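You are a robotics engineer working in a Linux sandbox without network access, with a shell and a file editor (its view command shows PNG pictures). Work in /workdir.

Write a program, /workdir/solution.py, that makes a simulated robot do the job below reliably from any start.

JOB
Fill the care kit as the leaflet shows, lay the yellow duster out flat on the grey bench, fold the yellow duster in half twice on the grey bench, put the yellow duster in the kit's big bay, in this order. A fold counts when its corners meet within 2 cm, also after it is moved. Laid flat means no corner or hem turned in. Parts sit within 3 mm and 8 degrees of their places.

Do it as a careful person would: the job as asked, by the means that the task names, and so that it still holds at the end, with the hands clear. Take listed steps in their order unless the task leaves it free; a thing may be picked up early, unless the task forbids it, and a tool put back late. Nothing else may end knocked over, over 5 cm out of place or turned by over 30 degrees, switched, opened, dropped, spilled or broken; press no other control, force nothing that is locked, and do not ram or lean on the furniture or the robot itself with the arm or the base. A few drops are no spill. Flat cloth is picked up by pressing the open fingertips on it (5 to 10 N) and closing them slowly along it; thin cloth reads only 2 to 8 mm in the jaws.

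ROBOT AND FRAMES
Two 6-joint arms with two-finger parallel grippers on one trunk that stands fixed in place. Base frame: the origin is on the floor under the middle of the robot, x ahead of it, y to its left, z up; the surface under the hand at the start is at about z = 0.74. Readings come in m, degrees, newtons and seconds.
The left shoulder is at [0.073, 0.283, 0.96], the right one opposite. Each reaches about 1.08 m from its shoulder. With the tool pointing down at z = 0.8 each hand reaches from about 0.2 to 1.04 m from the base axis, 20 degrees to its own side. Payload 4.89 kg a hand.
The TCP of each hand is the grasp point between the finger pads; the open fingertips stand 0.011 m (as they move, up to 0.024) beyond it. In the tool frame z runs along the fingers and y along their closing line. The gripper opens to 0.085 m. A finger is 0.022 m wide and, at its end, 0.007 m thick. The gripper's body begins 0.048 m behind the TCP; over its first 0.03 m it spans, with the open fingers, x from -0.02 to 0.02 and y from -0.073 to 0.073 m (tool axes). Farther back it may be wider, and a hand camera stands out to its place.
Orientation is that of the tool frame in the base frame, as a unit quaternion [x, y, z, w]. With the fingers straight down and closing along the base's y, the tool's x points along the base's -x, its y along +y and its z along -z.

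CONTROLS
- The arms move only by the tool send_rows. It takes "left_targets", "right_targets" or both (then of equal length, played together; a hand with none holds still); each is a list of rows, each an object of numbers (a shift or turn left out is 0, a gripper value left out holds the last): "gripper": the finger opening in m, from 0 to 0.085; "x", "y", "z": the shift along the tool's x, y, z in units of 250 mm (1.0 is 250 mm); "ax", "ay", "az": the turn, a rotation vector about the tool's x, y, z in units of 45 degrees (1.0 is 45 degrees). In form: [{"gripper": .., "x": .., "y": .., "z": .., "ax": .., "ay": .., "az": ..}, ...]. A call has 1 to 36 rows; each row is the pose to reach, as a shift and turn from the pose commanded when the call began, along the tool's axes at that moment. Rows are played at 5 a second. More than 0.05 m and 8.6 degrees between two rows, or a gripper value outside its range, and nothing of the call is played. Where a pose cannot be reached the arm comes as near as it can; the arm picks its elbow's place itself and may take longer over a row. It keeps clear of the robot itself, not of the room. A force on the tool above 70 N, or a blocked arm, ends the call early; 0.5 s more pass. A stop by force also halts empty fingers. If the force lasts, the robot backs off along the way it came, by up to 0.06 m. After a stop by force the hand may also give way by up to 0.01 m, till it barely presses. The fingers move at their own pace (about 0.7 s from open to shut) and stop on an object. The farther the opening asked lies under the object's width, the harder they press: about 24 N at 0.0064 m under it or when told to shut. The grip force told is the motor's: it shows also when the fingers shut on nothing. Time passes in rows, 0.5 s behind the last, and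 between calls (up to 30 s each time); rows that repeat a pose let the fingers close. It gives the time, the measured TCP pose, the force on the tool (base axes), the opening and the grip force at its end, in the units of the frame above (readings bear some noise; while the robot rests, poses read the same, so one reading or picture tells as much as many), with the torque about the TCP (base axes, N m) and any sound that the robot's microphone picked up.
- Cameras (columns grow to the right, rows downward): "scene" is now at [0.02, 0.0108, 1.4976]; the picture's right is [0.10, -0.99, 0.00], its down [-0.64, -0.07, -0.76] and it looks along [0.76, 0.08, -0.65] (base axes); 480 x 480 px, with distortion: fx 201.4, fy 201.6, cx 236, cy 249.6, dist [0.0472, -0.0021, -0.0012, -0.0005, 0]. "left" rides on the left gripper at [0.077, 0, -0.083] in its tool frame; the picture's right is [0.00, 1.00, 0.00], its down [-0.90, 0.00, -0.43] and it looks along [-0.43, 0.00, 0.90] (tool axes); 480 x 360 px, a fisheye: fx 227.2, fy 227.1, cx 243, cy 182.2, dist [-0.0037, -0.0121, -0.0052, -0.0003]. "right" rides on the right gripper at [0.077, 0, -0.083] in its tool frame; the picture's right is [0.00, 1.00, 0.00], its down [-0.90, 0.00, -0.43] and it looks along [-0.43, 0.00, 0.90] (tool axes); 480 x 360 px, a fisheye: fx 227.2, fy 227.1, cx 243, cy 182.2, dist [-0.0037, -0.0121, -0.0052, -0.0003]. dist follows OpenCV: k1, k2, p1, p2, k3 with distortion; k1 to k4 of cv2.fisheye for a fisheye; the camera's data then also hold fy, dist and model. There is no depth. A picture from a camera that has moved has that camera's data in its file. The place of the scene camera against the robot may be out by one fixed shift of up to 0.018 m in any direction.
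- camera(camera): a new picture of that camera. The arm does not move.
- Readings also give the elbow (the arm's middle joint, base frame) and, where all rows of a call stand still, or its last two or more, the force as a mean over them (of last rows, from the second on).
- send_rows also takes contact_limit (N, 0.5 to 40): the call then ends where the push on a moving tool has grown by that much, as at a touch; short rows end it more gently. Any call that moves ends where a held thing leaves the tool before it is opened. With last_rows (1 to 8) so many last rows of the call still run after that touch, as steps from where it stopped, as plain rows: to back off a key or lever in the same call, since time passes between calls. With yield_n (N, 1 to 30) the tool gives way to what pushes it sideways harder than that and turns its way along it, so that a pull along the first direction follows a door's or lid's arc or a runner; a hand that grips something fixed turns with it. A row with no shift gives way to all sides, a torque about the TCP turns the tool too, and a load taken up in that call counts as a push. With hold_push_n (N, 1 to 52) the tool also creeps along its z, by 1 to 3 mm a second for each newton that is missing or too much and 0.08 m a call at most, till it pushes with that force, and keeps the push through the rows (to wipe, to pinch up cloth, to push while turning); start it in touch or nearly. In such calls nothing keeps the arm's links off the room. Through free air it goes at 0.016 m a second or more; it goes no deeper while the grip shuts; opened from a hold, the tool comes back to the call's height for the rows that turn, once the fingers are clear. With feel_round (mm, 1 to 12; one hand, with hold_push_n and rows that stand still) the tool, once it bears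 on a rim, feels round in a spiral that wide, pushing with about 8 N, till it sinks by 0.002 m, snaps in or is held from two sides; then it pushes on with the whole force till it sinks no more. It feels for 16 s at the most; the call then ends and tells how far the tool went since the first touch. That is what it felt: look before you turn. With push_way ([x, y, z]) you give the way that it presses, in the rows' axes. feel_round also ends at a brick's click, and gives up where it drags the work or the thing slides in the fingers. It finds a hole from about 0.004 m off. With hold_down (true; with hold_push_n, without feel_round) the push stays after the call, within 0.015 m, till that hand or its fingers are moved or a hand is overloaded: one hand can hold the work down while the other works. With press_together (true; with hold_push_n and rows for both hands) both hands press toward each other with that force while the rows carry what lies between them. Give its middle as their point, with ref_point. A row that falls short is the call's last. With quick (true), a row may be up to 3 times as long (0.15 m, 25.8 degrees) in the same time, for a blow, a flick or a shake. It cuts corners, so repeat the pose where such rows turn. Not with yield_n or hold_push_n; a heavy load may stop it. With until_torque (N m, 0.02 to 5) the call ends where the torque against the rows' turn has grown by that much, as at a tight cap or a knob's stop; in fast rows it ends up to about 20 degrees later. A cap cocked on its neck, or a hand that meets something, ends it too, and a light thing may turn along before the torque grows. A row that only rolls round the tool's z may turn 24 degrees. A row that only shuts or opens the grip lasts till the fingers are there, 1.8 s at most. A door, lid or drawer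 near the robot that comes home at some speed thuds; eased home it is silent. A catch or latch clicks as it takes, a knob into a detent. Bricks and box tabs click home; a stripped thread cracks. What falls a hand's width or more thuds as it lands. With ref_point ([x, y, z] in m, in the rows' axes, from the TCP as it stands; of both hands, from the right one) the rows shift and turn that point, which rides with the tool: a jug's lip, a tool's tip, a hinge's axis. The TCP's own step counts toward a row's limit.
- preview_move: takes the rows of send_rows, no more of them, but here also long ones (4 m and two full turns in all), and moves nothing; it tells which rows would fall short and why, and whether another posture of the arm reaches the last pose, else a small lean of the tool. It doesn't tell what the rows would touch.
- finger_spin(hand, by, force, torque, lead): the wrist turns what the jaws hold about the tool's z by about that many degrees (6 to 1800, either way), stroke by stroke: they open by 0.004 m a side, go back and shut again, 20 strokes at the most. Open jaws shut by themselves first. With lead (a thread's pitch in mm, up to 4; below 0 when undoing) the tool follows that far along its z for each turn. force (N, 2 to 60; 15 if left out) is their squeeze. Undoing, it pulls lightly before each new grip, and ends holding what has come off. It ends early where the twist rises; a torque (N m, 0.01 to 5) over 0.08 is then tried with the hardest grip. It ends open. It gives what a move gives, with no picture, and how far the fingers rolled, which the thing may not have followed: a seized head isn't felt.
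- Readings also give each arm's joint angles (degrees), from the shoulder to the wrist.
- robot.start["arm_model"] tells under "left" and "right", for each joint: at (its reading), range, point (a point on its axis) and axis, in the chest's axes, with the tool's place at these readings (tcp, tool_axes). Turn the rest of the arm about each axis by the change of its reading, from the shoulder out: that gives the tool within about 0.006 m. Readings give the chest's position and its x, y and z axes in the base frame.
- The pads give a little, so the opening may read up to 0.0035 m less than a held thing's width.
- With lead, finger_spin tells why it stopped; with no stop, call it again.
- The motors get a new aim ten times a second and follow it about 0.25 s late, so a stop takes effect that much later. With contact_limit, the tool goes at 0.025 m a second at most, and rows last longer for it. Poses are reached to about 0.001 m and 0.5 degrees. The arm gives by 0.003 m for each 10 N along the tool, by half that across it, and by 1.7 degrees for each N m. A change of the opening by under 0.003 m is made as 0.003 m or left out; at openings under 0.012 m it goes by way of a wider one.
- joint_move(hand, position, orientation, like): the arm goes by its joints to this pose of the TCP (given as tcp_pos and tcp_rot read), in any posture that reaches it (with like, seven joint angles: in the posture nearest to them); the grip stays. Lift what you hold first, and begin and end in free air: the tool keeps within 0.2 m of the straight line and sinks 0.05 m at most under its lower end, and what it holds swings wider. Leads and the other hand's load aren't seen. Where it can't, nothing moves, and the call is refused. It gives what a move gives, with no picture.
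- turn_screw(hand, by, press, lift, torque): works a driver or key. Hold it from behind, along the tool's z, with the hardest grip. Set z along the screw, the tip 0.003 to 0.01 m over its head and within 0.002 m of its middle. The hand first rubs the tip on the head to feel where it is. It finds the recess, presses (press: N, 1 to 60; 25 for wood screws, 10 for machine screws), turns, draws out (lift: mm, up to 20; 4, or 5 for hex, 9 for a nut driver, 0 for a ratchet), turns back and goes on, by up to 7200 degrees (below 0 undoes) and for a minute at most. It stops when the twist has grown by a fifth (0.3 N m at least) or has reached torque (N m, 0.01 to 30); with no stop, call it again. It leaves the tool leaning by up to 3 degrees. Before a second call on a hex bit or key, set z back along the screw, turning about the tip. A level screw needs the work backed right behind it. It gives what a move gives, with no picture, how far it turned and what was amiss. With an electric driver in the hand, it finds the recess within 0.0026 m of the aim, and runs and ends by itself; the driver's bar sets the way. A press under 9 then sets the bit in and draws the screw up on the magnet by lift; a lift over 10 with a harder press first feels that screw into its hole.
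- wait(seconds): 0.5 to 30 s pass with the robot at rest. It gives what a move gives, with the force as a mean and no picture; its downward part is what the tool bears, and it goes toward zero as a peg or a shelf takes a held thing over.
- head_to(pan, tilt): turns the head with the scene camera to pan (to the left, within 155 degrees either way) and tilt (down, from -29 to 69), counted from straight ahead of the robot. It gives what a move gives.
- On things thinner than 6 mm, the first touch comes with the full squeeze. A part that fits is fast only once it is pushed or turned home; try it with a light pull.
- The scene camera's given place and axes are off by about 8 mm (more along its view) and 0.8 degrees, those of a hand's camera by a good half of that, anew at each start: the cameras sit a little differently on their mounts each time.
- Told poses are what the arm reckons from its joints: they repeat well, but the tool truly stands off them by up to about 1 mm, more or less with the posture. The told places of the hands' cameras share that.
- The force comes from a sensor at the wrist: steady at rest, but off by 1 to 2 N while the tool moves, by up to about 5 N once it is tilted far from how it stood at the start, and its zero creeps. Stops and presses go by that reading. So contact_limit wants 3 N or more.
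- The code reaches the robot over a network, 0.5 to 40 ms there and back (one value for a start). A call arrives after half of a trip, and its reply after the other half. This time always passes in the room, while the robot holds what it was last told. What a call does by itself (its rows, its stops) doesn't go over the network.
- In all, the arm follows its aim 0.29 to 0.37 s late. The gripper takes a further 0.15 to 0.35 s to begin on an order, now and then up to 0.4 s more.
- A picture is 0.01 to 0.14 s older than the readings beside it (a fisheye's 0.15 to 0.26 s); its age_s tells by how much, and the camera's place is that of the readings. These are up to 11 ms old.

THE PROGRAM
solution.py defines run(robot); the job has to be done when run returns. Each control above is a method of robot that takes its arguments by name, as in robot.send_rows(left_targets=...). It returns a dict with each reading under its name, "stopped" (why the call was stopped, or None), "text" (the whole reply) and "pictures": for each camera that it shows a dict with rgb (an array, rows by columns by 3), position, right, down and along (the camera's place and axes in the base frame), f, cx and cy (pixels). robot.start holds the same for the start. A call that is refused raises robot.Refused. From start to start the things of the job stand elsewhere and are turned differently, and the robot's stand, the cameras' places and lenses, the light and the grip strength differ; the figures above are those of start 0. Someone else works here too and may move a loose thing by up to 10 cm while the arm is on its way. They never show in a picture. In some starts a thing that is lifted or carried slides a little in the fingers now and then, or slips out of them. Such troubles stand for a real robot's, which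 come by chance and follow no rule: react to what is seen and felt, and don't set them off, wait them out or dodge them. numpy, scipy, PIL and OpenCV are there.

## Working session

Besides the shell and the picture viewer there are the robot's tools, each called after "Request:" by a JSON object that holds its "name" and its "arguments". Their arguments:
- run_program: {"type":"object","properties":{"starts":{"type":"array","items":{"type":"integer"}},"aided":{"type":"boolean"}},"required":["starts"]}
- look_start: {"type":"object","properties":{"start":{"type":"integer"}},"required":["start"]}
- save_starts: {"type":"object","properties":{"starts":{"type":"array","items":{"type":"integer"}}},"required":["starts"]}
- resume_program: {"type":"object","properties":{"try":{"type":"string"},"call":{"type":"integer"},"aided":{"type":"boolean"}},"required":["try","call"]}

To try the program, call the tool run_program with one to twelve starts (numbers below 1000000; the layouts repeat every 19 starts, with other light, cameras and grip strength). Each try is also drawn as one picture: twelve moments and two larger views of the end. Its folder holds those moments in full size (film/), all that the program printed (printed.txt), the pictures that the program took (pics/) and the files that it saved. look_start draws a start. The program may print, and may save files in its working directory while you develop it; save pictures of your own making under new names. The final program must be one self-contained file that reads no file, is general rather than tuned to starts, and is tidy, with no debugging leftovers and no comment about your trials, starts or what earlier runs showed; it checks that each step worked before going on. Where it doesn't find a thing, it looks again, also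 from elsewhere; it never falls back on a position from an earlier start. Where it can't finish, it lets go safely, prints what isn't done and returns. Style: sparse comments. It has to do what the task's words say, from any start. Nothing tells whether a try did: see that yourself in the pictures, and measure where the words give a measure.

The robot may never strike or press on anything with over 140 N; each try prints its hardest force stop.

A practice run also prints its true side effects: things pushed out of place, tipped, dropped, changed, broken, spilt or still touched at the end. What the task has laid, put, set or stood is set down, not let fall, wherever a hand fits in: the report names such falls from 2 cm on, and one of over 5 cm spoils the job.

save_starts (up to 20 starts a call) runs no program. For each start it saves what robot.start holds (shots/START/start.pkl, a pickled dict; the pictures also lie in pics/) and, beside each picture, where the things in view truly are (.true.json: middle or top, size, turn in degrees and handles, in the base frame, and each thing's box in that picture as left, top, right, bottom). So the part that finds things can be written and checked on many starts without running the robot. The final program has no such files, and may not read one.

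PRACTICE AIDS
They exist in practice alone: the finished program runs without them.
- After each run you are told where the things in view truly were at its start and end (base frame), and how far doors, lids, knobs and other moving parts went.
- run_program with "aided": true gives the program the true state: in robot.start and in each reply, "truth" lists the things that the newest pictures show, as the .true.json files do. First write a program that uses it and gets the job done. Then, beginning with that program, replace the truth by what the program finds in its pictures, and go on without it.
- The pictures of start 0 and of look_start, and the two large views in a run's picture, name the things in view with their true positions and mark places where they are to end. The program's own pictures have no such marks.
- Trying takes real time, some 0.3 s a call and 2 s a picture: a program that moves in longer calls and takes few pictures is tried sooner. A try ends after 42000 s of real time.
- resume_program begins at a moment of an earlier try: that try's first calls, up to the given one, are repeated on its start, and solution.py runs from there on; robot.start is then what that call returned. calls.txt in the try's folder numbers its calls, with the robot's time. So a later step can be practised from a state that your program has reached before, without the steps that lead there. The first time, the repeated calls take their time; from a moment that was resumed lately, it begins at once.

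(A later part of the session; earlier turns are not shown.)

```bash
cd /workdir && cat src/b5_kit.py
```

```text
# ---------------------------------------------------------------- filling the kit

# The width that the jaws meet, and the heights on the part where its fingertips end from above and cross it aslant.
HOLDS = {"stick": (0.0156, 0.04, 0.052), "brush": (0.0288, 0.056, 0.066), "tin": (0.05, 0.021, 0.026),
         "bottle": (0.034, 0.032, 0.042)}


class Grasp:
    """A way to take a part: the hand's axes, and how far the fingertips pass the axis at some height on it."""

    def __init__(self, arm, part, R, height, past, play):
        self.arm, self.R, self.height, self.past = arm, R, height, past
        self.width = HOLDS[part.name.split()[-1]][0]
        self.opening = min(OPEN, self.width + 2 * play)
        self.aim(part)

    def aim(self, part):
        self.part = part
        crossing = part.p + part.axis * (self.height - part.height / 2)
        self.p = crossing + self.R[:, 2] * (self.past - fingertip(self.width))

    def after(self, p, spin):
        """The hand's pose that has turned the part by spin and brought its middle to p."""
        return p + spin @ (self.p - self.part.p), spin @ self.R


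class Kit:
    def __init__(self, scene):
        self.scene, self.rig = scene, scene.rig
        self.held = self.last = None
        self.doubted, self.failed = [], []

    def fill(self):
        for name in HOLES:
            if name not in self.scene.parts:
                self.seek(name, self.scene.board.p)
        for _ in range(3):
            for name in HOLES:
                if not self.is_home(name):
                    self.bring_home(name)
            if self.inspect():
                return
        raise Trouble("not all parts sit in the kit")

    def is_home(self, name):
        part = self.scene.parts.get(name)
        if part is None:
            return False
        off = part.p - self.scene.tray.seated(name).p
        return norm(off[:2]) < 0.003 and -0.007 < off[2] < 0.003 and part.axis[2] > 0.993

    def inspect(self):
        """Looks at the tray anew, and at each part in its hole."""
        scene = self.scene
        holes = scene.tray.place((0.08, 0), BENCH)
        views = scene.views(self.rig.left, [(holes, 60, 0.15), (holes, -60, 0.15), (holes + [0.03, 0, 0], 0, 0.15)])
        self.follow_tray(views)
        for name in HOLES:
            if name not in scene.parts or scene.tray.outside(scene.parts[name].p) == 0:
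                self.check_hole(name, views)
        return all(map(self.is_home, HOLES))

    def check_hole(self, name, views):
        scene = self.scene
        part = scene.tray.seated(name)
        part.allow(0.002, 0.003, 0.04)
        scene.parts.pop(name, None)
        if part.shows(views, [scene.tray, *scene.others(name)]):
            scene.parts[name] = part

    def follow_tray(self, views, others=()):
        """Fits the tray to these views, finding it anew if it was moved; tells how far it went."""
        scene, old = self.scene, self.scene.tray
        home = [name for name in HOLES if self.is_home(name)]
        tray = Tray(old.p, heading(old.R[:, 0]))
        fit([tray], views, [*others, *map(old.seated, home)], (0.003, 0.002, 0.001, 0.001))
        if tray.sharp < 0.6:
            tray = Tray.find(views, Grid(old.p - 0.35, old.p + 0.35, 0.004), others)
            if tray is None or tray.sharp < 0.55:
                raise Trouble("the tray is not in sight")
        scene.tray = tray
        scene.parts.update({name: tray.seated(name) for name in home})
        return norm(tray.p - old.p)

    def bring_home(self, name):
        scene = self.scene
        self.last = scene.board.p
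        for _ in range(14):
            try:
                if name not in scene.parts:
                    self.seek(name, self.last)
                if self.is_home(name):
                    return
                self.last = scene.parts[name].p
                scene.update(name)
                self.advance(scene.parts[name])
            except Trouble as trouble:
                print("%s: %s" % (name, trouble))
                if self.held:
                    self.abandon()
                scene.parts.pop(name, None)
            scene.update()
        raise Trouble("the %s is not in the kit" % name)

    def seek(self, name, last):
        """Looks for a part: first where it was last, then all over the bench."""
        scene = self.scene
        if scene.tray.outside(last) < 0.03:
            self.inspect()
        sweep = [at([scene.front + x, y], 0) for x in (0.13, 0.32, 0.5) for y in scene.end - np.arange(0.12, 1.2, 0.25)]
        sweep = [place for place in sweep if scene.leaflet.outside(place) > 0.02]
        for place in (last, *sorted(sweep, key=lambda p: norm(p[:2] - last[:2]))):
            if name in scene.parts:
                return
            try:
                self.spot(name, place, scene.views(scene.nearest(place), [
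                    (place - [0.02, 0, 0], 0, 0.23), (place - [0, 0.03, 0], 70, 0.2), (place + [0, 0.03, 0], -70, 0.2)]))
            except Trouble as trouble:
                print("%s: %s" % (name, trouble))
        if name not in scene.parts:
            raise Lost("the %s is nowhere to be seen" % name)

    def spot(self, name, place, views):
        scene, best = self.scene, SURE
        grid = Grid([max(place[0] - 0.25, scene.front - 0.03), place[1] - 0.25], place + 0.25, 0.003)
        for level, aslant in (BENCH + 0.004, False), (Tray.top, False), (BENCH + 0.004, True):
            found = search(name, views, grid, scene.others(name), level, aslant) if best < 0.68 else []
            for part in [part for part in found if not scene.leaflet.screens(part.p)][:2]:
                scene.seat(part)
                if part.settle(views, [scene.tray, *scene.others(name)], (0.002, 0.001)) > best:
                    scene.parts[name], best = part, part.mark + 0.05

    def advance(self, part):
        """One carry: into its hole if the left hand can do that, else to where and how it serves better."""
        direct = part.axis[2] > 0.998 and self.choose_direct(part)
        if direct:
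            self.take(direct[0])
            return self.insert(direct[1])
        stances = [True] if part.axis[2] > 0.7 else [True, False] if part.axis[2] > -0.7 else [False]
        for upright, anyhow in [(upright, False) for upright in stances] + [(stances[-1], True)]:
            plan = self.choose_stage(part, upright, anyhow)
            if plan:
                self.take(plan[0])
                return self.set_down(*plan[1:])
        self.failed = []
        self.scene.duster = self.scene.duster[norm(self.scene.duster - part.p) > 0.11]
        raise Trouble("no hand can take it")

    def grasps(self, part, arm, anyhow=False):
        """The ways to take the part where it is, the best first; anyhow, also those that only get it out."""
        _, tips, crossing = HOLDS[part.name.split()[-1]]
        options = []
        if abs(part.axis[2]) > 0.7:
            upright = part.axis[2] > 0
            pitches = (0, 15) if part.name == "brush" else (0, 15, 30)
            pitches = (-45, -55) if not upright else (-20, 0, 20, 40) if anyhow else pitches
            for yaw, pitch in itertools.product(range(-180, 180, 15), pitches):
                R = aligning(UP, part.axis * np.sign(part.axis[2])) @ down(yaw, pitch)
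                height = tips + 0.0003 * abs(pitch) if upright else part.height / 2
                options.append((R, height, [0] if upright else [0.012, 0], 0.0003 * abs(pitch) + 2e-5 * abs(yaw)))
        else:
            heights = part.height * np.array([0.15, 0.32, 0.5, 0.68, 0.85]) if anyhow else [crossing]
            leans, rolls = ((0, -25, 25), (0, -20, 20)) if anyhow else ((0, 42, 52), (0,))
            for height, lean, roll, side in itertools.product(heights, leans, rolls, (0, 180)):
                R = turn(part.axis, roll) @ turn(np.cross(UP, part.axis), lean) @ down(heading(part.axis) + side)
                cost = anyhow * (0.2 * abs(height - part.height / 2) + 0.0002 * abs(lean) + 0.0004 * abs(roll))
                options.append((R, height, np.arange(min(part.radius, 0.014), -0.003, -0.001), cost))
        grasps = (self.tried(arm, part, *option) for option in options)
        return sorted(filter(None, grasps), key=lambda grasp: -grasp.worth)

    def tried(self, arm, part, R, height, depths, cost):
        """The deepest and widest grasp of this kind that there is room for."""
        for play in 0.012, 0.008, 0.004:
            deep = (Grasp(arm, part, R, height, past, play) for past in depths)
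            grasp = next((g for g in deep if self.scene.headroom(g.p, R, g.width, g.opening) > 0.0015), None)
            if grasp is None:
                continue
            if any(arm is a and norm(grasp.p - p) < 0.012 and norm(rotvec(R.T @ S)) < 0.35 for a, p, S in self.failed):
                return None
            if not (arm.reaches(grasp.p, R) and self.rig.allows(arm, grasp.p - 0.04 * R[:, 2], R)):
                return None
            around, below = self.scene.room(arm, grasp.p, R, grasp.opening)
            if around > 0.002 and below > 0.001:
                grasp.worth = min(around, 0.02) + play - cost + 2 * min(grasp.past, 0.003)
                return grasp
        return None

    def choose(self, grasps, place, axis):
        """The best grasp, and the turn to go with it, that bring the part to this place and axis."""
        best, kinds = None, []
        for grasp in grasps:
            kinds.append(round(20 * grasp.R[:, 2] @ grasp.part.axis + 3 * grasp.R[:, 0] @ grasp.part.axis))
            if kinds.count(kinds[-1]) > 3:
                continue
            arm = grasp.arm
            tipped = aligning(grasp.part.axis, axis)
            for yaw in range(-180, 180, 15) if axis[2] else [0]:
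                spin = turn(UP, yaw) @ tipped
                p, R = grasp.after(place, spin)
                worth = grasp.worth - 6e-5 * abs(arm.roll(p, R)) - 1e-5 * abs(yaw)
                if R[2, 2] > -0.6 or best and worth + 0.02 < best[0]:
                    continue
                if arm.reaches(p + 0.03 * UP, R, 0.008) and self.rig.allows(arm, p - 0.04 * R[:, 2], R):
                    around, below = self.scene.room(arm, p, R, grasp.width + 0.016)
                    worth += min(around, 0.02)
                    if around > 0.004 and below > 0.002 and (not best or worth > best[0]):
                        best = worth, grasp, spin, place
        return best and best[1:]

    def choose_direct(self, part):
        return self.choose(self.grasps(part, self.rig.left), self.scene.tray.seated(part.name).p, UP)

    def free_spots(self, part, margin, arm):
        """Level places with room for the part, which this hand and the left one reach; the handiest first."""
        scene = self.scene
        xy = Grid([scene.front + 0.06, -0.4], [scene.front + 0.42, 0.5], 0.015).xy.reshape(-1, 2)
        xy = xy[np.ptp(scene.level(xy[:, None] + margin * ring(1, 0.5)[:, :2]), axis=1) == 0]
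        xy = xy[(scene.level(xy) < Tray.top) & (norm(xy - self.rig.left.base[:2]) < 0.88) & (norm(xy - arm.base[:2]) < 0.9)]
        free = np.array([norm(scene.cloud[:, :2] - spot).min() for spot in xy])
        cost = (norm(xy - part.p[:2]) + norm(xy - scene.tray.place(HOLES[part.name], 0)[:2])
                - 6 * np.minimum(free, 0.08) + 0.1 * (scene.level(xy) == Board.top))
        spots = []
        for k in np.argsort(cost):
            if free[k] > margin and all(norm(xy[k] - spot[:2]) > 0.045 for spot in (part.p, *spots)):
                spots.append(at(xy[k], scene.level(xy[k])))
        return spots[:20]

    def choose_stage(self, part, upright, anyhow):
        """A plan to put the part down, upright or lying, where the next carry will work."""
        ways = [UP] if upright else [toward(way) for way in (90, -90, 135, -135, 180, 45, -45)]
        for arm in sorted(self.rig.arms, key=lambda arm: norm(arm.base - part.p) - 0.3 * arm.sign):
            grasps = self.grasps(part, arm, anyhow)
            spots = self.free_spots(part, 0.012 + (part.radius if upright else 0.05), arm) if grasps else []
            for spot, way in itertools.product(spots, ways):
                standing = spot + UP * part.height / 2
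                later = Part(part.name, standing if upright else spot + UP * part.radius, way)
                plan = self.choose(grasps, later.p, way)
                if plan and (self.choose_direct(later) if upright else
                             any(self.choose(self.grasps(later, hand), standing, UP) for hand in self.rig.arms)):
                    return plan
        return None

    def take(self, grasp):
        scene, rig, arm, name = self.scene, self.rig, grasp.arm, grasp.part.name
        others = [scene.tray, *scene.others(name)]
        confirmed = any(norm(grasp.part.p - p) < 0.004 for p in self.doubted)
        self.failed.append((arm, grasp.p, grasp.R))
        back = grasp.R[:, 2] * (0.045 if grasp.part.radius > 0.02 else 0.07)
        scene.update()
        scene.travel(arm, grasp.p - back, arm.leaning(grasp.p - back, grasp.R, 0.008), OPEN)
        scene.update(name)
        views = []
        for opening in OPEN, grasp.opening, grasp.opening:
            views.append(rig.look(arm))
            part = grasp.part.moved(0)
            part.slack = grasp.part.slack
            scene.seat(part)
            if part.shows(views, others) and (confirmed or part.moved(0).shows(views[-1:], others)):
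                grasp.aim(part)
            elif not confirmed:
                self.doubted.append(grasp.part.p)
                self.failed.pop()
                raise Trouble("it does not show where it was")
            if opening == OPEN:
                rig.go(arm, grasp.p - 0.6 * back, grasp.R, grasp.opening, rest=1)
            if norm(grasp.p - arm.p) < 0.0012:
                break
            self.held = grasp
            if rig.go(arm, grasp.p, rest=2, contact_limit=6):
                raise Trouble("the hand touched something on its way to it")
        self.held, self.doubted = grasp, []
        rig.go(arm, grip=0, rest=1)
        if not -0.011 < arm.width - grasp.width < 0.003:
            raise Trouble("the jaws did not close on it")
        grasp.p, grasp.R = arm.tcp, arm.axes
        grasp.part.p -= grasp.R[:, 1] * ((grasp.part.p - grasp.p) @ grasp.R[:, 1])
        del scene.parts[name]
        rig.go(arm, arm.p + 0.012 * UP, speed=0.06)
        self.failed = []

    def carried(self):
        """The held part, where the hand has it now."""
        grasp, arm = self.held, self.held.arm
        spin = arm.R @ grasp.R.T
        return grasp.part.moved(arm.p + spin @ (grasp.part.p - grasp.p) - grasp.part.p, spin)

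    def holds(self):
        return self.held.arm.grip == 0 and self.held.arm.width > self.held.width - 0.012

    def lower(self, depth, speed=0.008):
        """Goes down until the part bears on something; tells whether it does."""
        arm = self.held.arm
        stopped = self.rig.go(arm, arm.p - depth * UP, speed=speed, contact_limit=3.5)
        if stopped:
            self.rig.go(arm, rest=1)
        if not self.holds():
            raise Trouble("it slipped out of the hand")
        return bool(stopped)

    def set_down(self, spin, place):
        self.scene.travel(self.held.arm, *self.held.after(place + 0.02 * UP, spin), held=self.carried())
        self.lower(0.032)
        self.let_go()

    def insert(self, spin):
        scene, grasp, arm = self.scene, self.held, self.held.arm
        name = grasp.part.name
        for radius in 3, 5, 7:
            scene.travel(arm, *grasp.after(scene.tray.seated(name).p + (DEPTH + 0.018) * UP, spin), held=self.carried())
            went = self.follow_tray([self.rig.look(arm)], [self.carried()])
            scene.update(name)
            if went < 0.01 and self.enter(*grasp.after(scene.tray.seated(name).p, spin), radius):
                break
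        else:
            print("%s: it does not find its hole" % name)
            return self.set_aside()
        self.let_go()
        view = self.rig.look(arm)
        self.follow_tray([view])
        self.check_hole(name, [view])
        if not self.is_home(name):
            self.inspect()

    def enter(self, p, R, radius):
        """Feels the part into the hole, on whose floor it stands at this pose; tells whether it got there."""
        rig, arm = self.rig, self.held.arm

        def arrived():
            high = arm.tcp[2] - p[2]
            return high < 0.0035 or high < DEPTH - 0.002 and self.looks_seated()

        rig.go(arm, at(p, arm.p[2]), R, rest=1)
        for high, speed in (DEPTH + 0.002, 0.01), (DEPTH - 0.004, 0.004), (-0.004, 0.008):
            if self.lower(arm.p[2] - p[2] - high, speed):
                break
        if arrived():
            return True
        rig.play({arm: [(arm.p, arm.R, 0)] * 4}, hold_push_n=7, feel_round=radius, push_way=(R.T @ -UP).tolist())
        rig.go(arm, arm.p + 0.002 * UP)
        self.lower(max(arm.p[2] - p[2], 0) + 0.006, 0.005)
        if arrived():
            return True
        rig.go(arm, at(arm.p, p[2] + DEPTH + 0.018), speed=0.03)
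        return False

    def looks_seated(self):
        """Whether the held part shows on its hole's floor, rather than higher up."""
        scene, name = self.scene, self.held.part.name
        view = self.rig.look(self.held.arm)
        parts = [scene.tray.seated(name).moved(high * UP) for high in (0, 0.008, DEPTH)]
        for part in parts:
            part.allow(0.001, 0.002, 0.02)
            part.settle([view], [scene.tray, *scene.others(name)], (0.002, 0.001))
        return parts[0].sharp > max([0.5] + [part.sharp for part in parts if part.p[2] > parts[0].p[2] + 0.004])

    def set_aside(self):
        grasp = self.held
        for spot in self.free_spots(self.carried(), 0.012 + grasp.part.radius, grasp.arm):
            plan = self.choose([grasp], spot + UP * grasp.part.height / 2, UP)
            if plan:
                return self.set_down(*plan[1:])
        raise Trouble("there is no room to set it aside")

    def let_go(self):
        grasp, arm = self.held, self.held.arm
        self.rig.settle(arm)
        self.rig.go(arm, arm.p + UP * np.clip(0.0003 * arm.force[2] - 0.0003, 0, 0.005))
        part = self.carried()
        self.rig.go(arm, grip=min(OPEN, grasp.width + 0.016), rest=1)
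        self.held, self.last = None, part.p
        part.p[2] += np.clip(self.scene.level(part.p) - part.rims()[:, 2].min(), -0.016, 0)
        self.scene.seat(part)
        self.scene.parts[part.name] = part
        p = arm.p - arm.R[:, 2] * (0.04 if part.radius > 0.02 else 0.062)
        self.rig.move({arm: [(arm.p - 0.03 * arm.R[:, 2],), (p, arm.leaning(p, arm.R, 0.008)), (None, None, OPEN)]},
                      speed=0.1, rest=1)

    def abandon(self):
        """Puts down whatever is still in the hand, and backs away."""
        arm = self.held.arm
        self.rig.settle(arm)
        self.rig.go(arm, rest=2)
        if self.holds():
            self.lower(np.clip(self.carried().rims()[:, 2].min() - BENCH + 0.01, 0.005, 0.2))
        self.let_go()
```

```bash
cd /workdir && cat src/b1_fit.py src/b2_parts.py
```

```text
# ---------------------------------------------------------------- fitting models to pictures

def edge_offsets(view, points, tangents, reach):
    """For points on edges: the pixels to the edge in the picture, their change per metre, and the edge's strength."""
    uv = view.project(points)
    change = (view.project(points[:, None] + 1e-4 * np.eye(3)) - uv[:, None]) / 1e-4
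    along = unit(np.einsum("nk,nkj->nj", tangents, change))
    across = along[:, ::-1] * [1, -1]
    slope = np.einsum("nkj,nj->nk", change, across)
    steps = np.arange(-14, 14.1, 0.5)
    line = uv[:, None] + steps[:, None] * across[:, None]
    profile = np.sqrt(sum(pick(view.colour, line + s * along[:, None]) for s in (-1, 0, 1)) / 3)
    jump = profile[:, 4:] - profile[:, :-4]
    strength = np.hypot(0.6 * jump.mean(-1), norm(jump - jump.mean(-1, keepdims=True)))
    before, here, after = strength[:, :-2], strength[:, 1:-1], strength[:, 2:]
    steps = steps[3:-3]
    window = 0.8 + reach * norm(slope)
    peaks = ((here >= before) & (here > after)) * np.sqrt(here) * np.exp(-0.5 * (steps / window[:, None]) ** 2)
    best = np.arange(len(uv)), peaks.argmax(1)
    offset = steps[best[1]] + 0.25 * (before - after)[best] / np.minimum((before - 2 * here + after)[best], -1e-6)
    seen = pick(view.clear, uv) * pick(view.clear, uv + offset[:, None] * across) > 0.99
    return offset, slope, here[best] * seen * (peaks[best] > 0), seen


def fit(things, views, others=(), reaches=(0.005, 0.004, 0.003, 0.002, 0.001, 0.001), mount=None):
    """Moves the things (and the camera's mount, if given) until their edges lie on those in the views."""
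    size = 6 * len(things) + 6
    priors = [thing.prior() for thing in things]
    for reach in reaches:
        rows, offsets, weights, owners = [], [], [], []
        for view, (k, thing) in itertools.product(views, enumerate(things)):
            points, tangents = thing.edges(view.p)
            for other in (*things, *others):
                shown = ~other.hides(points, view.p)
                points, tangents = points[shown], tangents[shown]
            offset, slope, strength, seen = edge_offsets(view, points, tangents, reach)
            row = np.zeros((len(points), size))
            row[:, 6 * k:6 * k + 6] = np.hstack([slope, np.cross(points - thing.p, slope)])
            if mount is not None:
                row[:, -6:] = -np.hstack([slope @ view.R, np.cross(points - view.p, slope) @ view.R])
            rows.append(row[seen])
            offsets.append(offset[seen])
            weights.append(np.clip(strength[seen] / 0.06 - 0.25, 0, 1))
            owners.append(np.full(seen.sum(), k))
        rows, offsets, weights, owners = map(np.concatenate, (rows, offsets, weights, owners))
        stiffness, pull = np.zeros((size, size)), np.zeros(size)
        for k, (thing, (p, R, matrix)) in enumerate(zip(things, priors)):
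            stiffness[6 * k:6 * k + 6, 6 * k:6 * k + 6] = matrix
            pull[6 * k:6 * k + 6] = matrix @ np.hstack([p - thing.p, rotvec(R @ thing.R.T)])
        stiffness[-6:, -6:] = np.diag(np.array([0.002, 0.002, 0.003, 0.005, 0.005, 0.005]) ** -2)
        pull[-6:] = 0 if mount is None else -stiffness[-6:, -6:] @ mount
        step = np.zeros(size)
        for scale in np.geomspace(1200 * reach, 0.4 + 250 * reach, 5):
            weighted = rows.T * weights / (1 + ((offsets - rows @ step) / scale) ** 2) ** 2
            step = np.linalg.solve(weighted @ rows + stiffness, weighted @ offsets + pull)
        for k, thing in enumerate(things):
            thing.p = thing.p + step[6 * k:6 * k + 3]
            thing.R = Rotation.from_rotvec(step[6 * k + 3:6 * k + 6]).as_matrix() @ thing.R
            thing.seen = int((owners == k).sum())
            thing.sharp = (weights * (abs(offsets - rows @ step) < 1.1))[owners == k].sum() / (thing.seen + 5)
        if mount is not None:
            mount += step[-6:]
            for view in views:
                view.remount(mount)


def ring(radius, spacing=0.003):
    angles = np.linspace(0, 2 * np.pi, max(8, int(2 * np.pi * radius / spacing)), endpoint=False)
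    return np.stack([np.cos(angles), np.sin(angles), 0 * angles], -1)


def rectangle(low, high, spacing=0.008):
    """Points and tangents along a level rectangle's sides."""
    corners = np.array([at(low, 0), [high[0], low[1], 0], at(high, 0), [low[0], high[1], 0]])
    sides = [(np.linspace(a, b, int(norm(b - a) / spacing))[1:-1], unit(b - a))
             for a, b in zip(corners, np.roll(corners, -1, 0))]
    return np.vstack([p for p, _ in sides]), np.vstack([np.tile(t, (len(p), 1)) for p, t in sides])


# ---------------------------------------------------------------- the parts

def stick(colour):
    return [(0, 7, colour), (0.9, 7.8, colour), (64, 7.8, colour), (70, 4.9, colour)]


def tin(colour):
    return [(0, 23.6, "white"), (0.4, 24, "olive"), (24, 24.3, colour), (24.1, 25, colour), (34.5, 25.2, colour), (36, 24.4, colour)]


# Rings from foot to top: height and radius in mm, and the colour from there upward.
SHAPES = {
    "cream stick": stick("cream"), "orange stick": stick("orange"),
    "brown stick": stick("brown"), "black stick": stick("black"),
    "brush": [(0, 11.3, "tan"), (33, 11.5, "tan"), (40.5, 12.8, "steel"), (53, 12.6, "bristle"),
              (74, 14.4, "bristle"), (80, 12.8, "bristle")],
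    "green tin": tin("green"), "red tin": tin("red"),
    "bottle": [(0, 16.6, "amber"), (20.5, 17.1, "cream"), (51.5, 17.1, "amber"), (55.5, 16.8, "amber"),
               (67, 9, "amber"), (69.5, 9, "white"), (69.6, 10.6, "white"), (84, 10.5, "white")],
}
SURE = 0.45


def frame(axis):
    """Axes whose z is this one."""
    x = unit(np.cross([0, 1, 0] if abs(axis[1]) < 0.8 else [1, 0, 0], axis))
    return np.column_stack([x, np.cross(axis, x), axis])


class Part:
    """A round part: p is its middle, and its axis points to its top."""

    def __init__(self, name, p, axis=UP):
        self.name, self.p, self.R = name, np.array(p, float), frame(unit(axis))
        z, r, colours = zip(*SHAPES[name])
        self.height, self.radius = z[-1] / 1000, max(r) / 1000
        self.z = np.array([0, *z, z[-1]]) / 1000 - self.height / 2
        self.r = np.array([0, *r, 0]) / 1000
        self.colours = [colours[0], *colours]
        self.lengths = np.hypot(np.diff(self.z), np.diff(self.r))
        self.normals = np.column_stack([np.diff(self.z), -np.diff(self.r)]) / self.lengths[:, None]
        tilt = 0.05 if self.radius > 0.02 else 0.003
        self.allow(0.02, 0.001, tilt)

    def allow(self, aside, up, tilt):
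        """Sets how far a fit may move the part."""
        self.slack = np.diag(np.array([aside, aside, up, tilt, tilt, tilt]) ** -2)

    @property
    def axis(self):
        return self.R[:, 2]

    def prior(self):
        return self.p, self.R, self.slack

    def facing(self, eye):
        """Axes turned toward the eye, and the eye's distance from the axis and height along it."""
        height = (eye - self.p) @ self.axis
        out = eye - self.p - height * self.axis
        x = unit(out + 1e-9 * self.R[:, 0])
        return np.column_stack([x, np.cross(self.axis, x), self.axis]), norm(out), height

    def edges(self, eye):
        """Points and tangents of the outline and the colour borders, as seen from the eye."""
        R, distance, height = self.facing(eye)
        points, tangents = [], []

        def shows(k, cos):
            return self.normals[k, 0] * (distance * cos - self.r[k]) + self.normals[k, 1] * (height - self.z[k])

        for k in range(1, len(self.lengths)):
            circle = ring(self.r[k])
            below, above = shows(k - 1, circle[:, 0]), shows(k, circle[:, 0])
            border = self.colours[k - 1] != self.colours[k]
            circle = circle[(below * above < 0) | (border & (np.maximum(below, above) > 0))]
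            points.append(circle * self.r[k] + self.z[k] * UP)
            tangents.append(np.cross(UP, circle))
            if shows(k, 1) * shows(k, -1) < 0:
                cos = shows(k, 0) / (shows(k, 0) - shows(k, 1))
                count = int(self.lengths[k] * np.sqrt(1 - (height / np.hypot(distance, height)) ** 2) / 0.002)
                for side in (-1, 1):
                    way = np.array([cos, side * np.sqrt(1 - cos ** 2), 0])
                    a, b = (way * self.r[j] + self.z[j] * UP for j in (k, k + 1))
                    points.append(a + np.outer((np.arange(count) + 0.5) / max(count, 1), b - a))
                    tangents.append(np.tile(unit(b - a), (count, 1)))
        return self.p + np.vstack(points) @ R.T, np.vstack(tangents) @ R.T

    def moved(self, shift, spin=np.eye(3)):
        return Part(self.name, self.p + shift, spin @ self.axis)

    def distance(self, points):
        q = (points - self.p) @ self.R
        return norm(np.maximum(np.stack([norm(q[..., :2]) - self.radius, abs(q[..., 2]) - self.height / 2], -1), 0))

    def rims(self):
        """Points round its foot, its widest part and its top."""
        rings = [ring(1, 0.4) * self.r[k] + self.z[k] * UP for k in (1, np.argmax(self.r), -2)]
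        return self.p + np.vstack(rings) @ self.R.T

    def hides(self, points, eye):
        """Which points the part covers."""
        way = unit(eye - points)
        nearest = ((self.p - points) * way).sum(1)
        near = (norm(points + nearest[:, None] * way - self.p) < 0.047) & (nearest > -0.047)
        t = np.maximum(nearest[near, None] + np.linspace(-0.045, 0.045, 19), 0)
        q = (points[near, None] + t[..., None] * way[near, None] - self.p) @ self.R
        inside = norm(q[..., :2]) < np.interp(q[..., 2], self.z[1:-1], self.r[1:-1]) - 0.0007
        near[near] = (inside & (abs(q[..., 2]) < self.height / 2 - 0.0007)).any(1)
        return near

    def skin(self, spacing=0.005):
        """Points over the surface, their normals and their colours."""
        points, normals, colours = [], [], []
        for k, length in enumerate(self.lengths):
            count = round(length / spacing)
            for s in (np.arange(count) + 0.5) / max(count, 1):
                r, z = (v[k] + s * (v[k + 1] - v[k]) for v in (self.r, self.z))
                circle = ring(r, spacing)
                points.append(circle * r + z * UP)
                normals.append(circle * self.normals[k, 0] + UP * self.normals[k, 1])
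                colours += [self.colours[k]] * len(circle)
        return self.p + np.vstack(points) @ self.R.T, np.vstack(normals) @ self.R.T, np.array(colours)

    def likeness(self, views, places, axes, others=()):
        """How well the pictures' colours suit the part, for each of these places and axes."""
        points, normals, colours = self.skin(0.007)
        frames = np.array([frame(axis) @ self.R.T for axis in axes]).transpose(0, 2, 1)
        points, normals = np.array(places)[:, None] + (points - self.p) @ frames, normals @ frames
        hits, areas = ({colour: 0 for colour in set(colours)} for _ in range(2))
        for view in views:
            uv = view.project(points)
            area = np.maximum((unit(view.p - points) * normals).sum(-1) - 0.2, 0) * pick(view.clear, uv)
            for other in (self, *others) if len(places) == 1 else ():
                area[0] *= ~other.hides(points[0] + 0.001 * normals[0], view.p)
            for colour in hits:
                own = colours == colour
                hits[colour] += (pick(view.match(colour), uv[:, own]) * area[:, own]).sum(1)
                areas[colour] += area[:, own].sum(1)
        shares = {colour: np.sqrt(areas[colour]) * (0.3 if colour in ("steel", "olive") else 1) for colour in hits}
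        return sum(shares[c] * hits[c] / (areas[c] + 0.3) for c in hits) / (sum(shares.values()) + 0.2)

    def settle(self, views, others=(), reaches=(0.004, 0.003, 0.002, 0.001)):
        """Fits the part to the views; gives a mark from 0 to 1 for the match."""
        fit([self], views, others, reaches)
        self.like = self.likeness(views, [self.p], [self.axis], others)[0]
        self.mark = self.sharp ** 2 * min(1, self.like / 0.5) ** 0.6
        return self.mark

    def shows(self, views, others):
        """Fits the part to the views; tells whether it is there."""
        self.settle(views, others, (0.003, 0.002, 0.001))
        return self.sharp > 0.52 and self.like > (0.15 if self.radius > 0.02 else 0.02)


def search(name, views, grid, others=(), level=BENCH + 0.004, aslant=False):
    """The matches for this part, standing or lying at about this level, or aslant; the best first."""
    model = Part(name, [0, 0, 0])
    height, radius = model.height, model.radius
    telling = [np.max([view.match(c) for c in set(model.colours) - {"steel", "white"}], 0) for view in views]

    def spots(*heights):
        total = count = 0
        for (view, image), z in itertools.product(zip(views, telling), heights):
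            uv = view.project(grid.points(level + z))
            clear = pick(view.clear, uv) * (norm(grid.points(level) - view.p) < 0.6)
            inner, outer = (cv2.GaussianBlur(pick(image, uv), (0, 0), s * radius / grid.cell) for s in (0.45, 1.5))
            total, count = total + (inner - outer) * clear, count + clear
        return grid.peaks(total / (count + 0.7 * len(heights)), 4, 0.03)

    def tilted(places, z, tilts):
        axes = [turn(toward(way), tilt) @ UP for way in range(0, 360, 15) for tilt in tilts]
        return [(at(xy, z) + shift * height * axis, axis) for xy in places for axis in axes
                for shift in (-0.3, -0.15, 0, 0.15, 0.3)]

    if aslant:
        groups = [tilted(spots(z), level + z, (20, 45, 70, 90, 110, 135)) for z in (0.02, 0.04)]
    else:
        groups = [tilted(spots(radius), level + radius, (90,)),
                  [(at(xy + shift, level + height / 2), sign * UP) for xy in spots(*np.array([0.3, 0.6, 0.9]) * height)
                   for shift in 0.003 * np.array([(0, 0), (1, 0), (0, 1), (-1, 0), (0, -1)])
                   for sign in ((1, -1) if radius > 0.02 else (1,))]]
    found = []
    for poses in filter(None, groups):
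        marks, tried = model.likeness(views, *zip(*poses)), []
        for k in np.argsort(-marks):
            p, axis = poses[k]
            if marks[k] < max(0.2, 0.6 * marks.max()) or len(tried) == 4:
                break
            if all(norm(p - q) > 0.018 or axis @ a < 0.5 for q, a in tried):
                tried.append(poses[k])
                found.append(Part(name, p, axis))
                if aslant:
                    found[-1].allow(0.02, 0.02, 0.3)
                found[-1].settle(views, others, np.geomspace(0.006, 0.001, 8 if aslant else 5))
    found = [part for part in found if all(norm(part.p - other.p) > 0.014 for other in others)]
    return sorted(found, key=lambda part: -part.mark)
```

```bash
cd /workdir/dev && cat mk.sh; for f in kitlog.py clothlog.py snaphooks.py exp14.py resumed.py exp22.py exp23.py lc.py fs.py; do echo "#### $f"; cat $f; done
```

```text
#!/bin/bash
# dev build: sources + logging hooks + experiment
cd /workdir; (cat src/*.py; echo; echo "import sys; sys.path.insert(0,'/workdir/dev')"; for f in "$@"; do cat dev/$f; done) > solution.py; python3 -m py_compile solution.py && python3 -m pyflakes solution.py 2>/dev/null | grep -v "may be undefined\|unable to detect" | head
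#### kitlog.py
from dbg import *
TN=dict(zip(HOLES,['cream filler stick','orange filler stick','brown filler stick','black filler stick','round wax brush','green wax tin','red wax tin','oil bottle']))
SPY=[None]
def mm(v): return np.round(np.array(v)*1000,1).tolist()
def err(part):
    t=SPY[0].T.get(TN[part.name])
    return 'no truth' if not t else 'err %s tilt %.0f/%s'%(mm(part.p-t['centre']),np.degrees(np.arccos(np.clip(part.axis[2],-1,1))),t['tilt'])
def hook(cls,name,before=None,after=None):
    f=getattr(cls,name)
    def g(self,*a,**k):
        if before: before(self,*a,**k)
        r=f(self,*a,**k)
        if after: after(self,r,*a,**k)
        return r
    setattr(cls,name,g)
say=lambda *a:SPY[0].say(*a)
def ang(R): return 'yaw %.0f lean %.0f'%(heading(R[:,1])-90,np.degrees(np.arccos(min(1,-R[2,2]))))
hook(Scene,'survey',after=lambda s,r:[say('front',round(s.front,3),'tray',s.tray.p,round(s.tray.sharp,2),'board',round(s.board.sharp,2),'leaflet',s.leaflet.p,round(heading(s.leaflet.R[:,0])),round(s.leaflet.sharp,2),(SPY[0].T.get('care kit leaflet') or {}).get('centre'),mm(s.rig.left.mount),mm(s.rig.right.mount))]+[print('    ',p.name,round(p.mark,2),err(p)) for p in s.parts.values()])
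hook(Kit,'take',before=lambda s,g:say('TAKE',g.part.name,g.arm.side,g.part.p,ang(g.R),'open',round(g.opening,3),'worth',round(g.worth,3)),after=lambda s,r,g:say('  took w',g.arm.width,'mark %.2f'%g.part.mark,err(g.part)))
hook(Kit,'enter',before=lambda s,*a:say('  hold in hand',err(s.carried()),'w',s.held.arm.width))
hook(Kit,'looks_seated',after=lambda s,r:say('  SEATED',r,err(s.scene.tray.seated(s.held.part.name))))
hook(Kit,'set_down',before=lambda s,spin,place:say('SET',place,ang(spin@s.held.R)))
hook(Kit,'insert',before=lambda s,spin:say('INSERT',ang(spin@s.held.R)),after=lambda s,r,spin:[say('  home',s.is_home(p.name),'mark %.2f'%p.mark,mm(p.p-s.scene.tray.seated(p.name).p),err(p)) for p in list(s.scene.parts.values())[-1:]])
hook(Kit,'follow_tray',after=lambda s,r,*a:say('  tray went',mm(r),round(s.scene.tray.sharp,2)))
hook(Kit,'lower',after=lambda s,r,*a:say('  lower',r,'foot',mm(s.carried().rims()[:,2].min()-BENCH),s.held.arm.force))
hook(Kit,'seek',before=lambda s,n,l:say('SEEK',n,l),after=lambda s,r,n,l:say('  found',s.scene.parts[n].p,'%.2f'%s.scene.parts[n].mark,err(s.scene.parts[n])))
hook(Kit,'inspect',after=lambda s,r:say('INSPECT',r,[(round(float(p.mark),2),mm(norm(p.p-s.scene.tray.seated(p.name).p)),round(np.degrees(np.arccos(p.axis[2])))) for p in s.scene.parts.values() if hasattr(p,'mark')]))
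hook(Kit,'abandon',before=lambda s:say('ABANDON'))


def dump(s,*a):
    sc=s.scene; pickle.dump(dict(parts={n:(p.p,p.axis) for n,p in sc.parts.items()},duster=sc.duster,front=sc.front,end=sc.end,slabs=[(t.p,heading(t.R[:,0])) for t in (sc.tray,sc.board,sc.leaflet)]),open('scene%d.pkl'%SPY[0].n,'wb'))
hook(Kit,'choose_stage',after=lambda s,r,p,u,anyhow:anyhow and (say('ANYHOW',bool(r)),dump(s)))
#### clothlog.py
REC=[]
def pv(v): return (v.rgb,v.p,v.R,v.focal,v.middle,v.k,v.hand)
_oi=Outline.__init__
def oi(s,views,grid,allowed,z):
    t=SPY[0].duster(); sc=SC[0]
    REC.append(dict(n=SPY[0].n,views=[pv(v) for v in views],low=grid.low,shape=grid.shape,allowed=np.packbits(allowed),z=z,true=t,front=sc.front,tray=(sc.tray.p,heading(sc.tray.R[:,0])),stage=STAGE[0],last=DU[0].last))
    pickle.dump(REC,open('looks.pkl','wb'))
    _oi(s,views,grid,allowed,z)
    c=np.array(t[0]); d=norm(c[:,None]-c)
    say('LOOK',STAGE[0],'area %.2f'%s.area,'open',t[1],'whole',int(s.whole),'sides',mm(s.sides()),'flaw',mm(s.flaw()),'true',mm([d[0,1],d[1,2],d[2,3],d[3,0],d[0,2],d[1,3]]),'top',t[2],'' if STAGE[0]=='spread' else '\n      CORNERS %s quad %s'%(np.round(c*1000).astype(int).tolist(),np.round(s.quad[:,:2]*1000).astype(int).tolist()))
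Outline.__init__=oi
STAGE=['']; SC=[None]; DU=[None]
for nm in ('spread','fold','fold_again','turn_round','stow'): hook(Duster,nm,before=lambda s,*a,nm=nm:STAGE.__setitem__(0,nm))
hook(Duster,'__init__',before=lambda s,sc:(SC.__setitem__(0,sc),DU.__setitem__(0,s)))
def _g(s,spots,*a):
    REC[-1]['spots']=[p+R[:,2]*0.02 for p,R in spots.values()]; pickle.dump(REC,open('looks.pkl','wb'))
hook(Duster,'gather',before=_g)
hook(Duster,'drag_out',before=lambda s,spots,l,apart,yaws,away:say('DRAG away',away,'apart %.3f'%apart,list(yaws.values()),[ang(R) for p,R in spots.values()]))
for nm in ('release','smooth'): hook(Duster,nm,before=lambda s,*a:say('  release apart %.3f'%norm(s.arms[0].p-s.arms[1].p),[a.width for a in s.arms]))
hook(Duster,'unfurl',before=lambda s,*a:say('UNFURL'))
_p=Rig.play
def p2(s,rows,**o):
    r=_p(s,rows,**o)
    if 'hold_push_n' in o and 'feel_round' not in o: say('  pinch z',np.array([a.tcp[2] for a in rows]),[a.width for a in rows],np.array([a.force for a in rows]).round(1).tolist())
    if r and not o: say('  SHORT',r,[(a.side,a.tcp,rows[a][-1][0],round(a.roll(a.tcp,a.axes)),np.degrees(norm(rotvec(a.axes.T@rows[a][-1][1]))).round()) for a in rows],'gap',s.gap({}))
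    return r
Rig.play=p2
hook(Duster,'let_go',before=lambda s:say('  LETGO',[a.width for a in s.arms]))
#### snaphooks.py
NS=[0]
def snap(tag,cams=('left','right')):
    spy=SPY[0]; ims=[]
    for c in cams:
        rgb=np.asarray(spy.camera(camera=c)['pictures'][c]['rgb']); ims.append(rgb[::-1,::-1] if c!='scene' else rgb[60:420])
    t=spy.duster(); c=np.array(t[0]); say('SNAP',tag,np.round(c*1000).astype(int).tolist(),t[1:],[a.width for a in DU[0].arms],[np.round((a.tcp+TIP*a.axes[:,2])*1000).astype(int).tolist() for a in DU[0].arms])
    im=np.ascontiguousarray(np.vstack(ims)[...,::-1]); cv2.putText(im,tag,(115,50),0,.6,(0,255,0),2); cv2.imwrite('snap%02d.png'%NS[0],im); NS[0]+=1
hook(Duster,'scoop',after=lambda s,r,o:snap('scooped'))
hook(Duster,'release',before=lambda s,*a:STAGE[0] in('fold_again','stow') and snap('laid'))
#### exp14.py
@quiet
def run(robot):
    spy=SPY[0]=Spy(robot); rig=Rig(spy); scene=Scene(rig); scene.survey()
    scene.parts={n:scene.tray.seated(n) for n in HOLES}
    d=Duster(scene); ck=d.check
    def check(*a):
        try: ck(*a)
        except Trouble as t: say('CHECK FAILS',t)
    d.check=check
    for k in range(2):
        try: d.stow(d.turn_round(d.fold_again(d.fold(d.spread())))); say('ALL DONE'); break
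        except Trouble as t:
            say('FAILED',t); d.let_go()
            if STAGE[0]=='spread': break
#### resumed.py
import re
def resumed(robot,run):
    spy=SPY[0]=Spy(robot); rig=Rig(spy); sc=Scene(rig)
    l=[l for l in open(f'/workdir/runs/{run}/log.txt') if ' front ' in l][0]
    v=[np.array([float(x) for x in re.split(r'[, ]+',m.strip()) if x]) for m in re.findall(r'\[([-\d., ]+)\]',l)]
    sc.front=float(re.search(r'front (\S+)',l)[1]); sc.tray=Tray(v[0],0); sc.end=v[0][1]+.315
    sc.leaflet=Leaflet(v[1],float(re.search(r'leaflet \[.*?\] (\S+)',l)[1])); sc.board=Board([v[0][0],v[0][1]-.645],0)
    rig.left.mount[:]=v[-2]/1000; rig.right.mount[:]=v[-1]/1000; rig.left.parked=at([.42,min(.5,sc.end-.2)],1.02),down()
    sc.parts={n:sc.tray.seated(n) for n in HOLES}
    for a in rig.arms: a.grip=round(a.width,3) if a.width>.015 else 0
    return Duster(sc)
#### exp22.py
@quiet
def run(robot):
    d=resumed(robot,'036_start34'); STAGE[0]='fold'
    d.check=lambda *a:None
    d.stow(d.turn_round(d.fold_again(d.look(BENCH+.004))))
#### exp23.py
from nextpar import nextpar
@quiet
def run(robot):
    global SCOOP,OVERHANG
    P=nextpar(); d=resumed(robot,'036_start34'); STAGE[0]='fold'
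    SCOOP=P.get('t',SCOOP); OVERHANG=P.get('v',OVERHANG)
    if P.get('film'):
        pl=Rig.play
        def p3(s,rows,**o):
            n=len(rows[s.left])
            if n==4*(len(SCOOP)-1) and not o:
                for k in range(0,n,4):
                    pl(s,{a:r[k:k+4] for a,r in rows.items()})
                    if k>=4: snap('k%d'%(k//4+1)); print('      ',s.left.force,s.right.force)
            else: return pl(s,rows,**o)
        Rig.play=p3
    m,apart=d.scoop(d.look(BENCH+P.get('z',.004)))
    d.follow(d.carry(m,apart,[(.03,.795),(.09,.85)]),.08,1); snap('up')
#### lc.py
from looks import *
import glob
def local(o,lo=8,hi=55):
    out=[]
    for k,c in enumerate(o.quad):
        lines=[]
        for e in (o.quad[(k+1)%4],o.quad[k-1]):
            u=unit(e-c); d=o.points-c; t=d@u; n=abs(d@np.cross(UP,u)); P=o.points[(t>lo/1000)&(t<hi/1000)&(n<np.minimum(t,.025))]
            nn=np.cross(UP,u); lines.append([*nn[:2],np.mean(P@nn)])
        L=np.array(lines); out.append(at(np.linalg.solve(L[:,:2],L[:,2]),c[2]))
    return np.array(out)
E={}
for d in sorted(glob.glob('/workdir/runs/053_start*/looks.pkl')):
    R=pickle.load(open(d,'rb'))
    for i,r in enumerate(R):
        if not(r['stage']=='fold' or r['stage']=='spread' and r['true'][1]>=.98): continue
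        o=Outline(*parts(r)); C=np.array(r['true'][0])
        if r['stage']=='spread' and (min(o.sides())<.298 or max(o.flaw())>.009): continue
        for nm,Q in (('quad',o.quad),('l55',local(o)),('l35',local(o,10,35)),('l25',local(o,8,25))):
            for k,q in enumerate(Q):
                near=C[norm((C-q)[:,:2])<.04]
                if not len(near): continue
                ux,uy=(unit(o.quad[k]-o.quad[j]) for j in ((3-k),k^1))
                E.setdefault((r['stage'],nm,'near' if k<2 else 'far'),[]).append([((near-q)@ux).max(),((near-q)@uy).max()])
for k,v in sorted(E.items()): print(k,len(v),(np.mean(v,0)*1000).round(1),(np.std(v,0)*1000).round(1))
#### fs.py
import sys,glob,re,numpy as np,itertools
# fold summary: per stage, true largest pair distance and measured sides
for d in sorted(glob.glob(f'/workdir/runs/{sys.argv[1]}_start*'),key=lambda d:int(d.split('start')[1])):
    L=open(d+'/log.txt').read().split('\n'); print(d.split('start')[1]); prev=None
    for i,l in enumerate(L):
        if 'LOOK' in l:
            st=l.split('LOOK ')[1].split()[0]; sides=eval(re.search(r'sides (\[.*?\])',l)[1]); tr=eval(re.search(r'true (\[.*?\])',l)[1]); fl=eval(re.search(r'flaw (\[.*?\])',l)[1])
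            if st=='spread': prev='   flat sides %s flaw %s true %s top %s'%([round(s) for s in sides],fl,[round(t) for t in tr],l.split()[-1]); continue
            if prev: print(prev); prev=None
            if min(sides)<100 and 'whole 0' in l and st=='fold_again': continue
            C,Q=(np.array(eval(x)) for x in re.match(r'\s*CORNERS (.*) quad (.*)',L[i+1]).groups())
            if st=='fold':
                ps=[(a,b) for a,b in itertools.combinations(range(4),2) if np.linalg.norm(C[a]-C[b])<100]
                x=[(C[a]-C[b]).tolist()+[int(C[b][2])] for a,b in ps]; e=sorted(tr)[:2]
            else: x=(C-np.r_[np.round(C[:,:2].mean(0)).astype(int),740]).tolist(); e=max(tr)
            print('   %-10s'%st,e,'sides',[round(s) for s in sides],'flaw',[round(f) for f in fl],x,'' if 'whole 1' in l else 'w')
        elif 'CHECK' in l or 'FAILED' in l: print('     ',l.split('] ')[1][:90])
```

```bash
cd /workdir && ls runs | tail -15; ls runs/053_start17 runs/053_start17/pics | head -60; cat runs/053_start17/log.txt; cat dev/dbg.py; cat dev/looks.py; cat dev/nextpar.py
```

```text
050_start34
051_start34
052_start34
053_start12
053_start15
053_start16
053_start17
053_start19
053_start2
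053_start25
053_start3
053_start36
053_start5
053_start6
053_start7
runs/053_start17:
calls.txt
film
film.png
log.txt
pics
printed.txt
solution.py
truthlog.pkl

runs/053_start17/pics:
000_left.json
000_left.png
000_right.json
000_right.png
000_scene.json
000_scene.png
002_left.json
002_left.png
003_right.json
003_right.png
006_left.json
006_left.png
008_left.json
008_left.png
011_left.json
011_left.png
013_left.json
013_left.png
018_right.json
018_right.png
021_right.json
021_right.png
024_right.json
024_right.png
026_right.json
026_right.png
029_left.json
029_left.png
030_right.json
030_right.png
032_left.json
032_left.png
035_left.json
035_left.png
038_left.json
038_left.png
040_left.json
040_left.png
045_right.json
045_right.png
048_right.json
048_right.png
051_right.json
051_right.png
053_right.json
053_right.png
056_left.json
056_left.png
057_right.json
survey: the right camera's views do not agree
survey: the right camera's views do not agree
survey: the right camera's views do not agree
survey: the right camera's views do not agree
Traceback (most recent call last):
  File "/workdir/dev/dbg.py", line 7, in run
    try: f(robot)
         ~^^^^^^^
  File "solution.py", line 1915, in run
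    spy=SPY[0]=Spy(robot); rig=Rig(spy); scene=Scene(rig); scene.survey()
                                                           ~~~~~~~~~~~~^^
  File "solution.py", line 1854, in g
    r=f(self,*a,**k)
  File "solution.py", line 809, in survey
    raise Lost("the things on the bench could not be made out")
<run_path>.Lost: the things on the bench could not be made out
import os,time,pickle,numpy as np,cv2
import sys,traceback
VERB=True
def quiet(f):
    def run(robot):
        sys.stdout=open('log.txt','w',buffering=1)
        try: f(robot)
        except Exception: traceback.print_exc(file=sys.stdout)
        sys.stdout=sys.__stdout__
    return run
np.set_printoptions(precision=4,suppress=True,linewidth=200)
class Spy:
    def __init__(s,robot):
        s._r=robot; s.start=robot.start; s.Refused=robot.Refused; s.T={}; s.n=0; s.t=robot.start.get('time',0); s.t0=time.time(); s._up(robot.start); s.log=[]
    def _up(s,r):
        for t in r.get('truth') or []: s.T[t['name']]=t
    def __getattr__(s,k):
        f=getattr(s._r,k)
        def g(**kw):
            r=f(**kw); s.n+=1; s.t=r.get('time',s.t); s.reply=r
            if k=='camera':
                s._up(r); c=kw['camera']; s.log.append((s.n,c,r.get('truth'),getattr(s,'last',s.start).get(c+'_gripper_width')))
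                pickle.dump(s.log,open('truthlog.pkl','wb'))
            else: s.last=r
            import re
            tx=' | '.join(l for l in r['text'].split('\n') if l.strip() and not re.match(r"(time|left_|right_|chest|head pan|(left|right) joints allow)",l))
            tx=re.sub(r'[^|]*as much as was asked[^|]*','',tx).strip(' |')
            if r.get('stopped') and not tx and VERB: tx='stop '+r['stopped'][:60]+str([r[a+'_tcp_pos'] for a in('left','right') if a+'_targets' in kw])
            if k!='camera' and tx: print(f'   [{s.n}] {k}:',tx[:330])
            return r
        return g
    def say(s,*a): print(f'[{s.n} {s.t:.0f}s {time.time()-s.t0:.0f}r]',*a,flush=True)
    def duster(s):
        d=s.T.get('yellow duster')
        return (d['own_corners'],d['lies_open'],d['top_z']) if d else None
def startno(): return int(os.getcwd().split('start')[-1].split('_')[0])
def draw(name,view,grid,o=None,pts=(),z=0.743,true=None):
    im=np.ascontiguousarray(view.sample(view.rgb,grid.points(z)))
    px=lambda p:tuple(int(v) for v in ((np.asarray(p[:2])-grid.low)/grid.cell)[::-1])
    if o is not None: cv2.polylines(im,[np.array([px(c) for c in o.corners])],True,(0,0,255),1)
    for p,c in zip(pts,[(255,0,0),(0,160,0)]*4): cv2.circle(im,px(p),9,c,2)
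    for p in (true if true is not None else []): cv2.drawMarker(im,px(p),(255,0,255),cv2.MARKER_CROSS,10,2)
    cv2.imwrite(name,im[::-1,::-1,::-1])
from off import *
def view(t):
    rgb,p,R,f,m,k,hand=t
    return View(dict(rgb=rgb,position=p,right=R[:,0],down=R[:,1],along=R[:,2],f=f[0],fy=f[1],cx=m[0],cy=m[1],dist=k),hand,np.zeros(6))
def load(run): return pickle.load(open(f'/workdir/runs/{run}/looks.pkl','rb'))
def parts(r):
    g=Grid(r['low'],r['low']+.001*np.array(r['shape'])-1e-6,.001); al=np.unpackbits(r['allowed'])[:g.shape[0]*g.shape[1]].reshape(g.shape)>0
    return [view(v) for v in r['views']],g,al,r['z']
def pict(r,sc=.5,label='',crop=(0,440,90,570),marks=True):
    vs,g,al,z=parts(r)
    im=np.dstack([g.mosaic(vs,[v.rgb[...,c].astype(np.float32) for v in vs],z)[0] for c in range(3)]).clip(0,255).astype(np.uint8)
    px=lambda p:tuple(int(v) for v in ((np.asarray(p[:2])-g.low)/g.cell)[::-1])
    if marks:
        try:
            o=Outline(vs,g,al,z); cv2.polylines(im,[np.array([px(c) for c in o.points[::3]])],True,(0,0,255),1)
            for k,m in o.tips():
                if m>.1: cv2.circle(im,px(o.points[k]),int(4+10*m),(0,255,255),2)
        except Trouble: pass
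        for p in r.get('spots',[]): cv2.circle(im,px(p),7,(255,0,0),-1)
        for p in r['true'][0]: cv2.drawMarker(im,px(p),(255,0,255),cv2.MARKER_CROSS,16,3)
    im=im[crop[0]:crop[1],crop[2]:crop[3]]
    im=cv2.resize(np.ascontiguousarray(im[::-1,::-1]),None,fx=sc,fy=sc,interpolation=cv2.INTER_AREA)
    cv2.putText(im,'%s %d %s %.2f'%(label,r['n'],r['stage'][:6],r['true'][1]),(2,12),0,.42,(255,255,255),1)
    return im
if __name__=='__main__':
    # looks.py prefix cols scale start:a-b ...
    ims=[]
    for a in sys.argv[4:]:
        s,_,ks=a.partition(':'); R=load(f'{sys.argv[1]}_start{s}')
        idx=range(len(R)) if not ks else [k for q in ks.split(',') for k in (range(int(q.split('_')[0]),int(q.split('_')[1])+1) if '_' in q else [int(q)])]
        ims+=[pict(R[k],float(sys.argv[3]),f'{s}.{k}') for k in idx if k<len(R)]
    tile(ims,int(sys.argv[2]))
def nextpar():
    L=open('/workdir/dev/queue.txt').read().strip().split('\n'); open('/workdir/dev/queue.txt','w').write('\n'.join(L[1:])+'\n'); print('PAR',L[0]); return eval('dict(%s)'%L[0])
```

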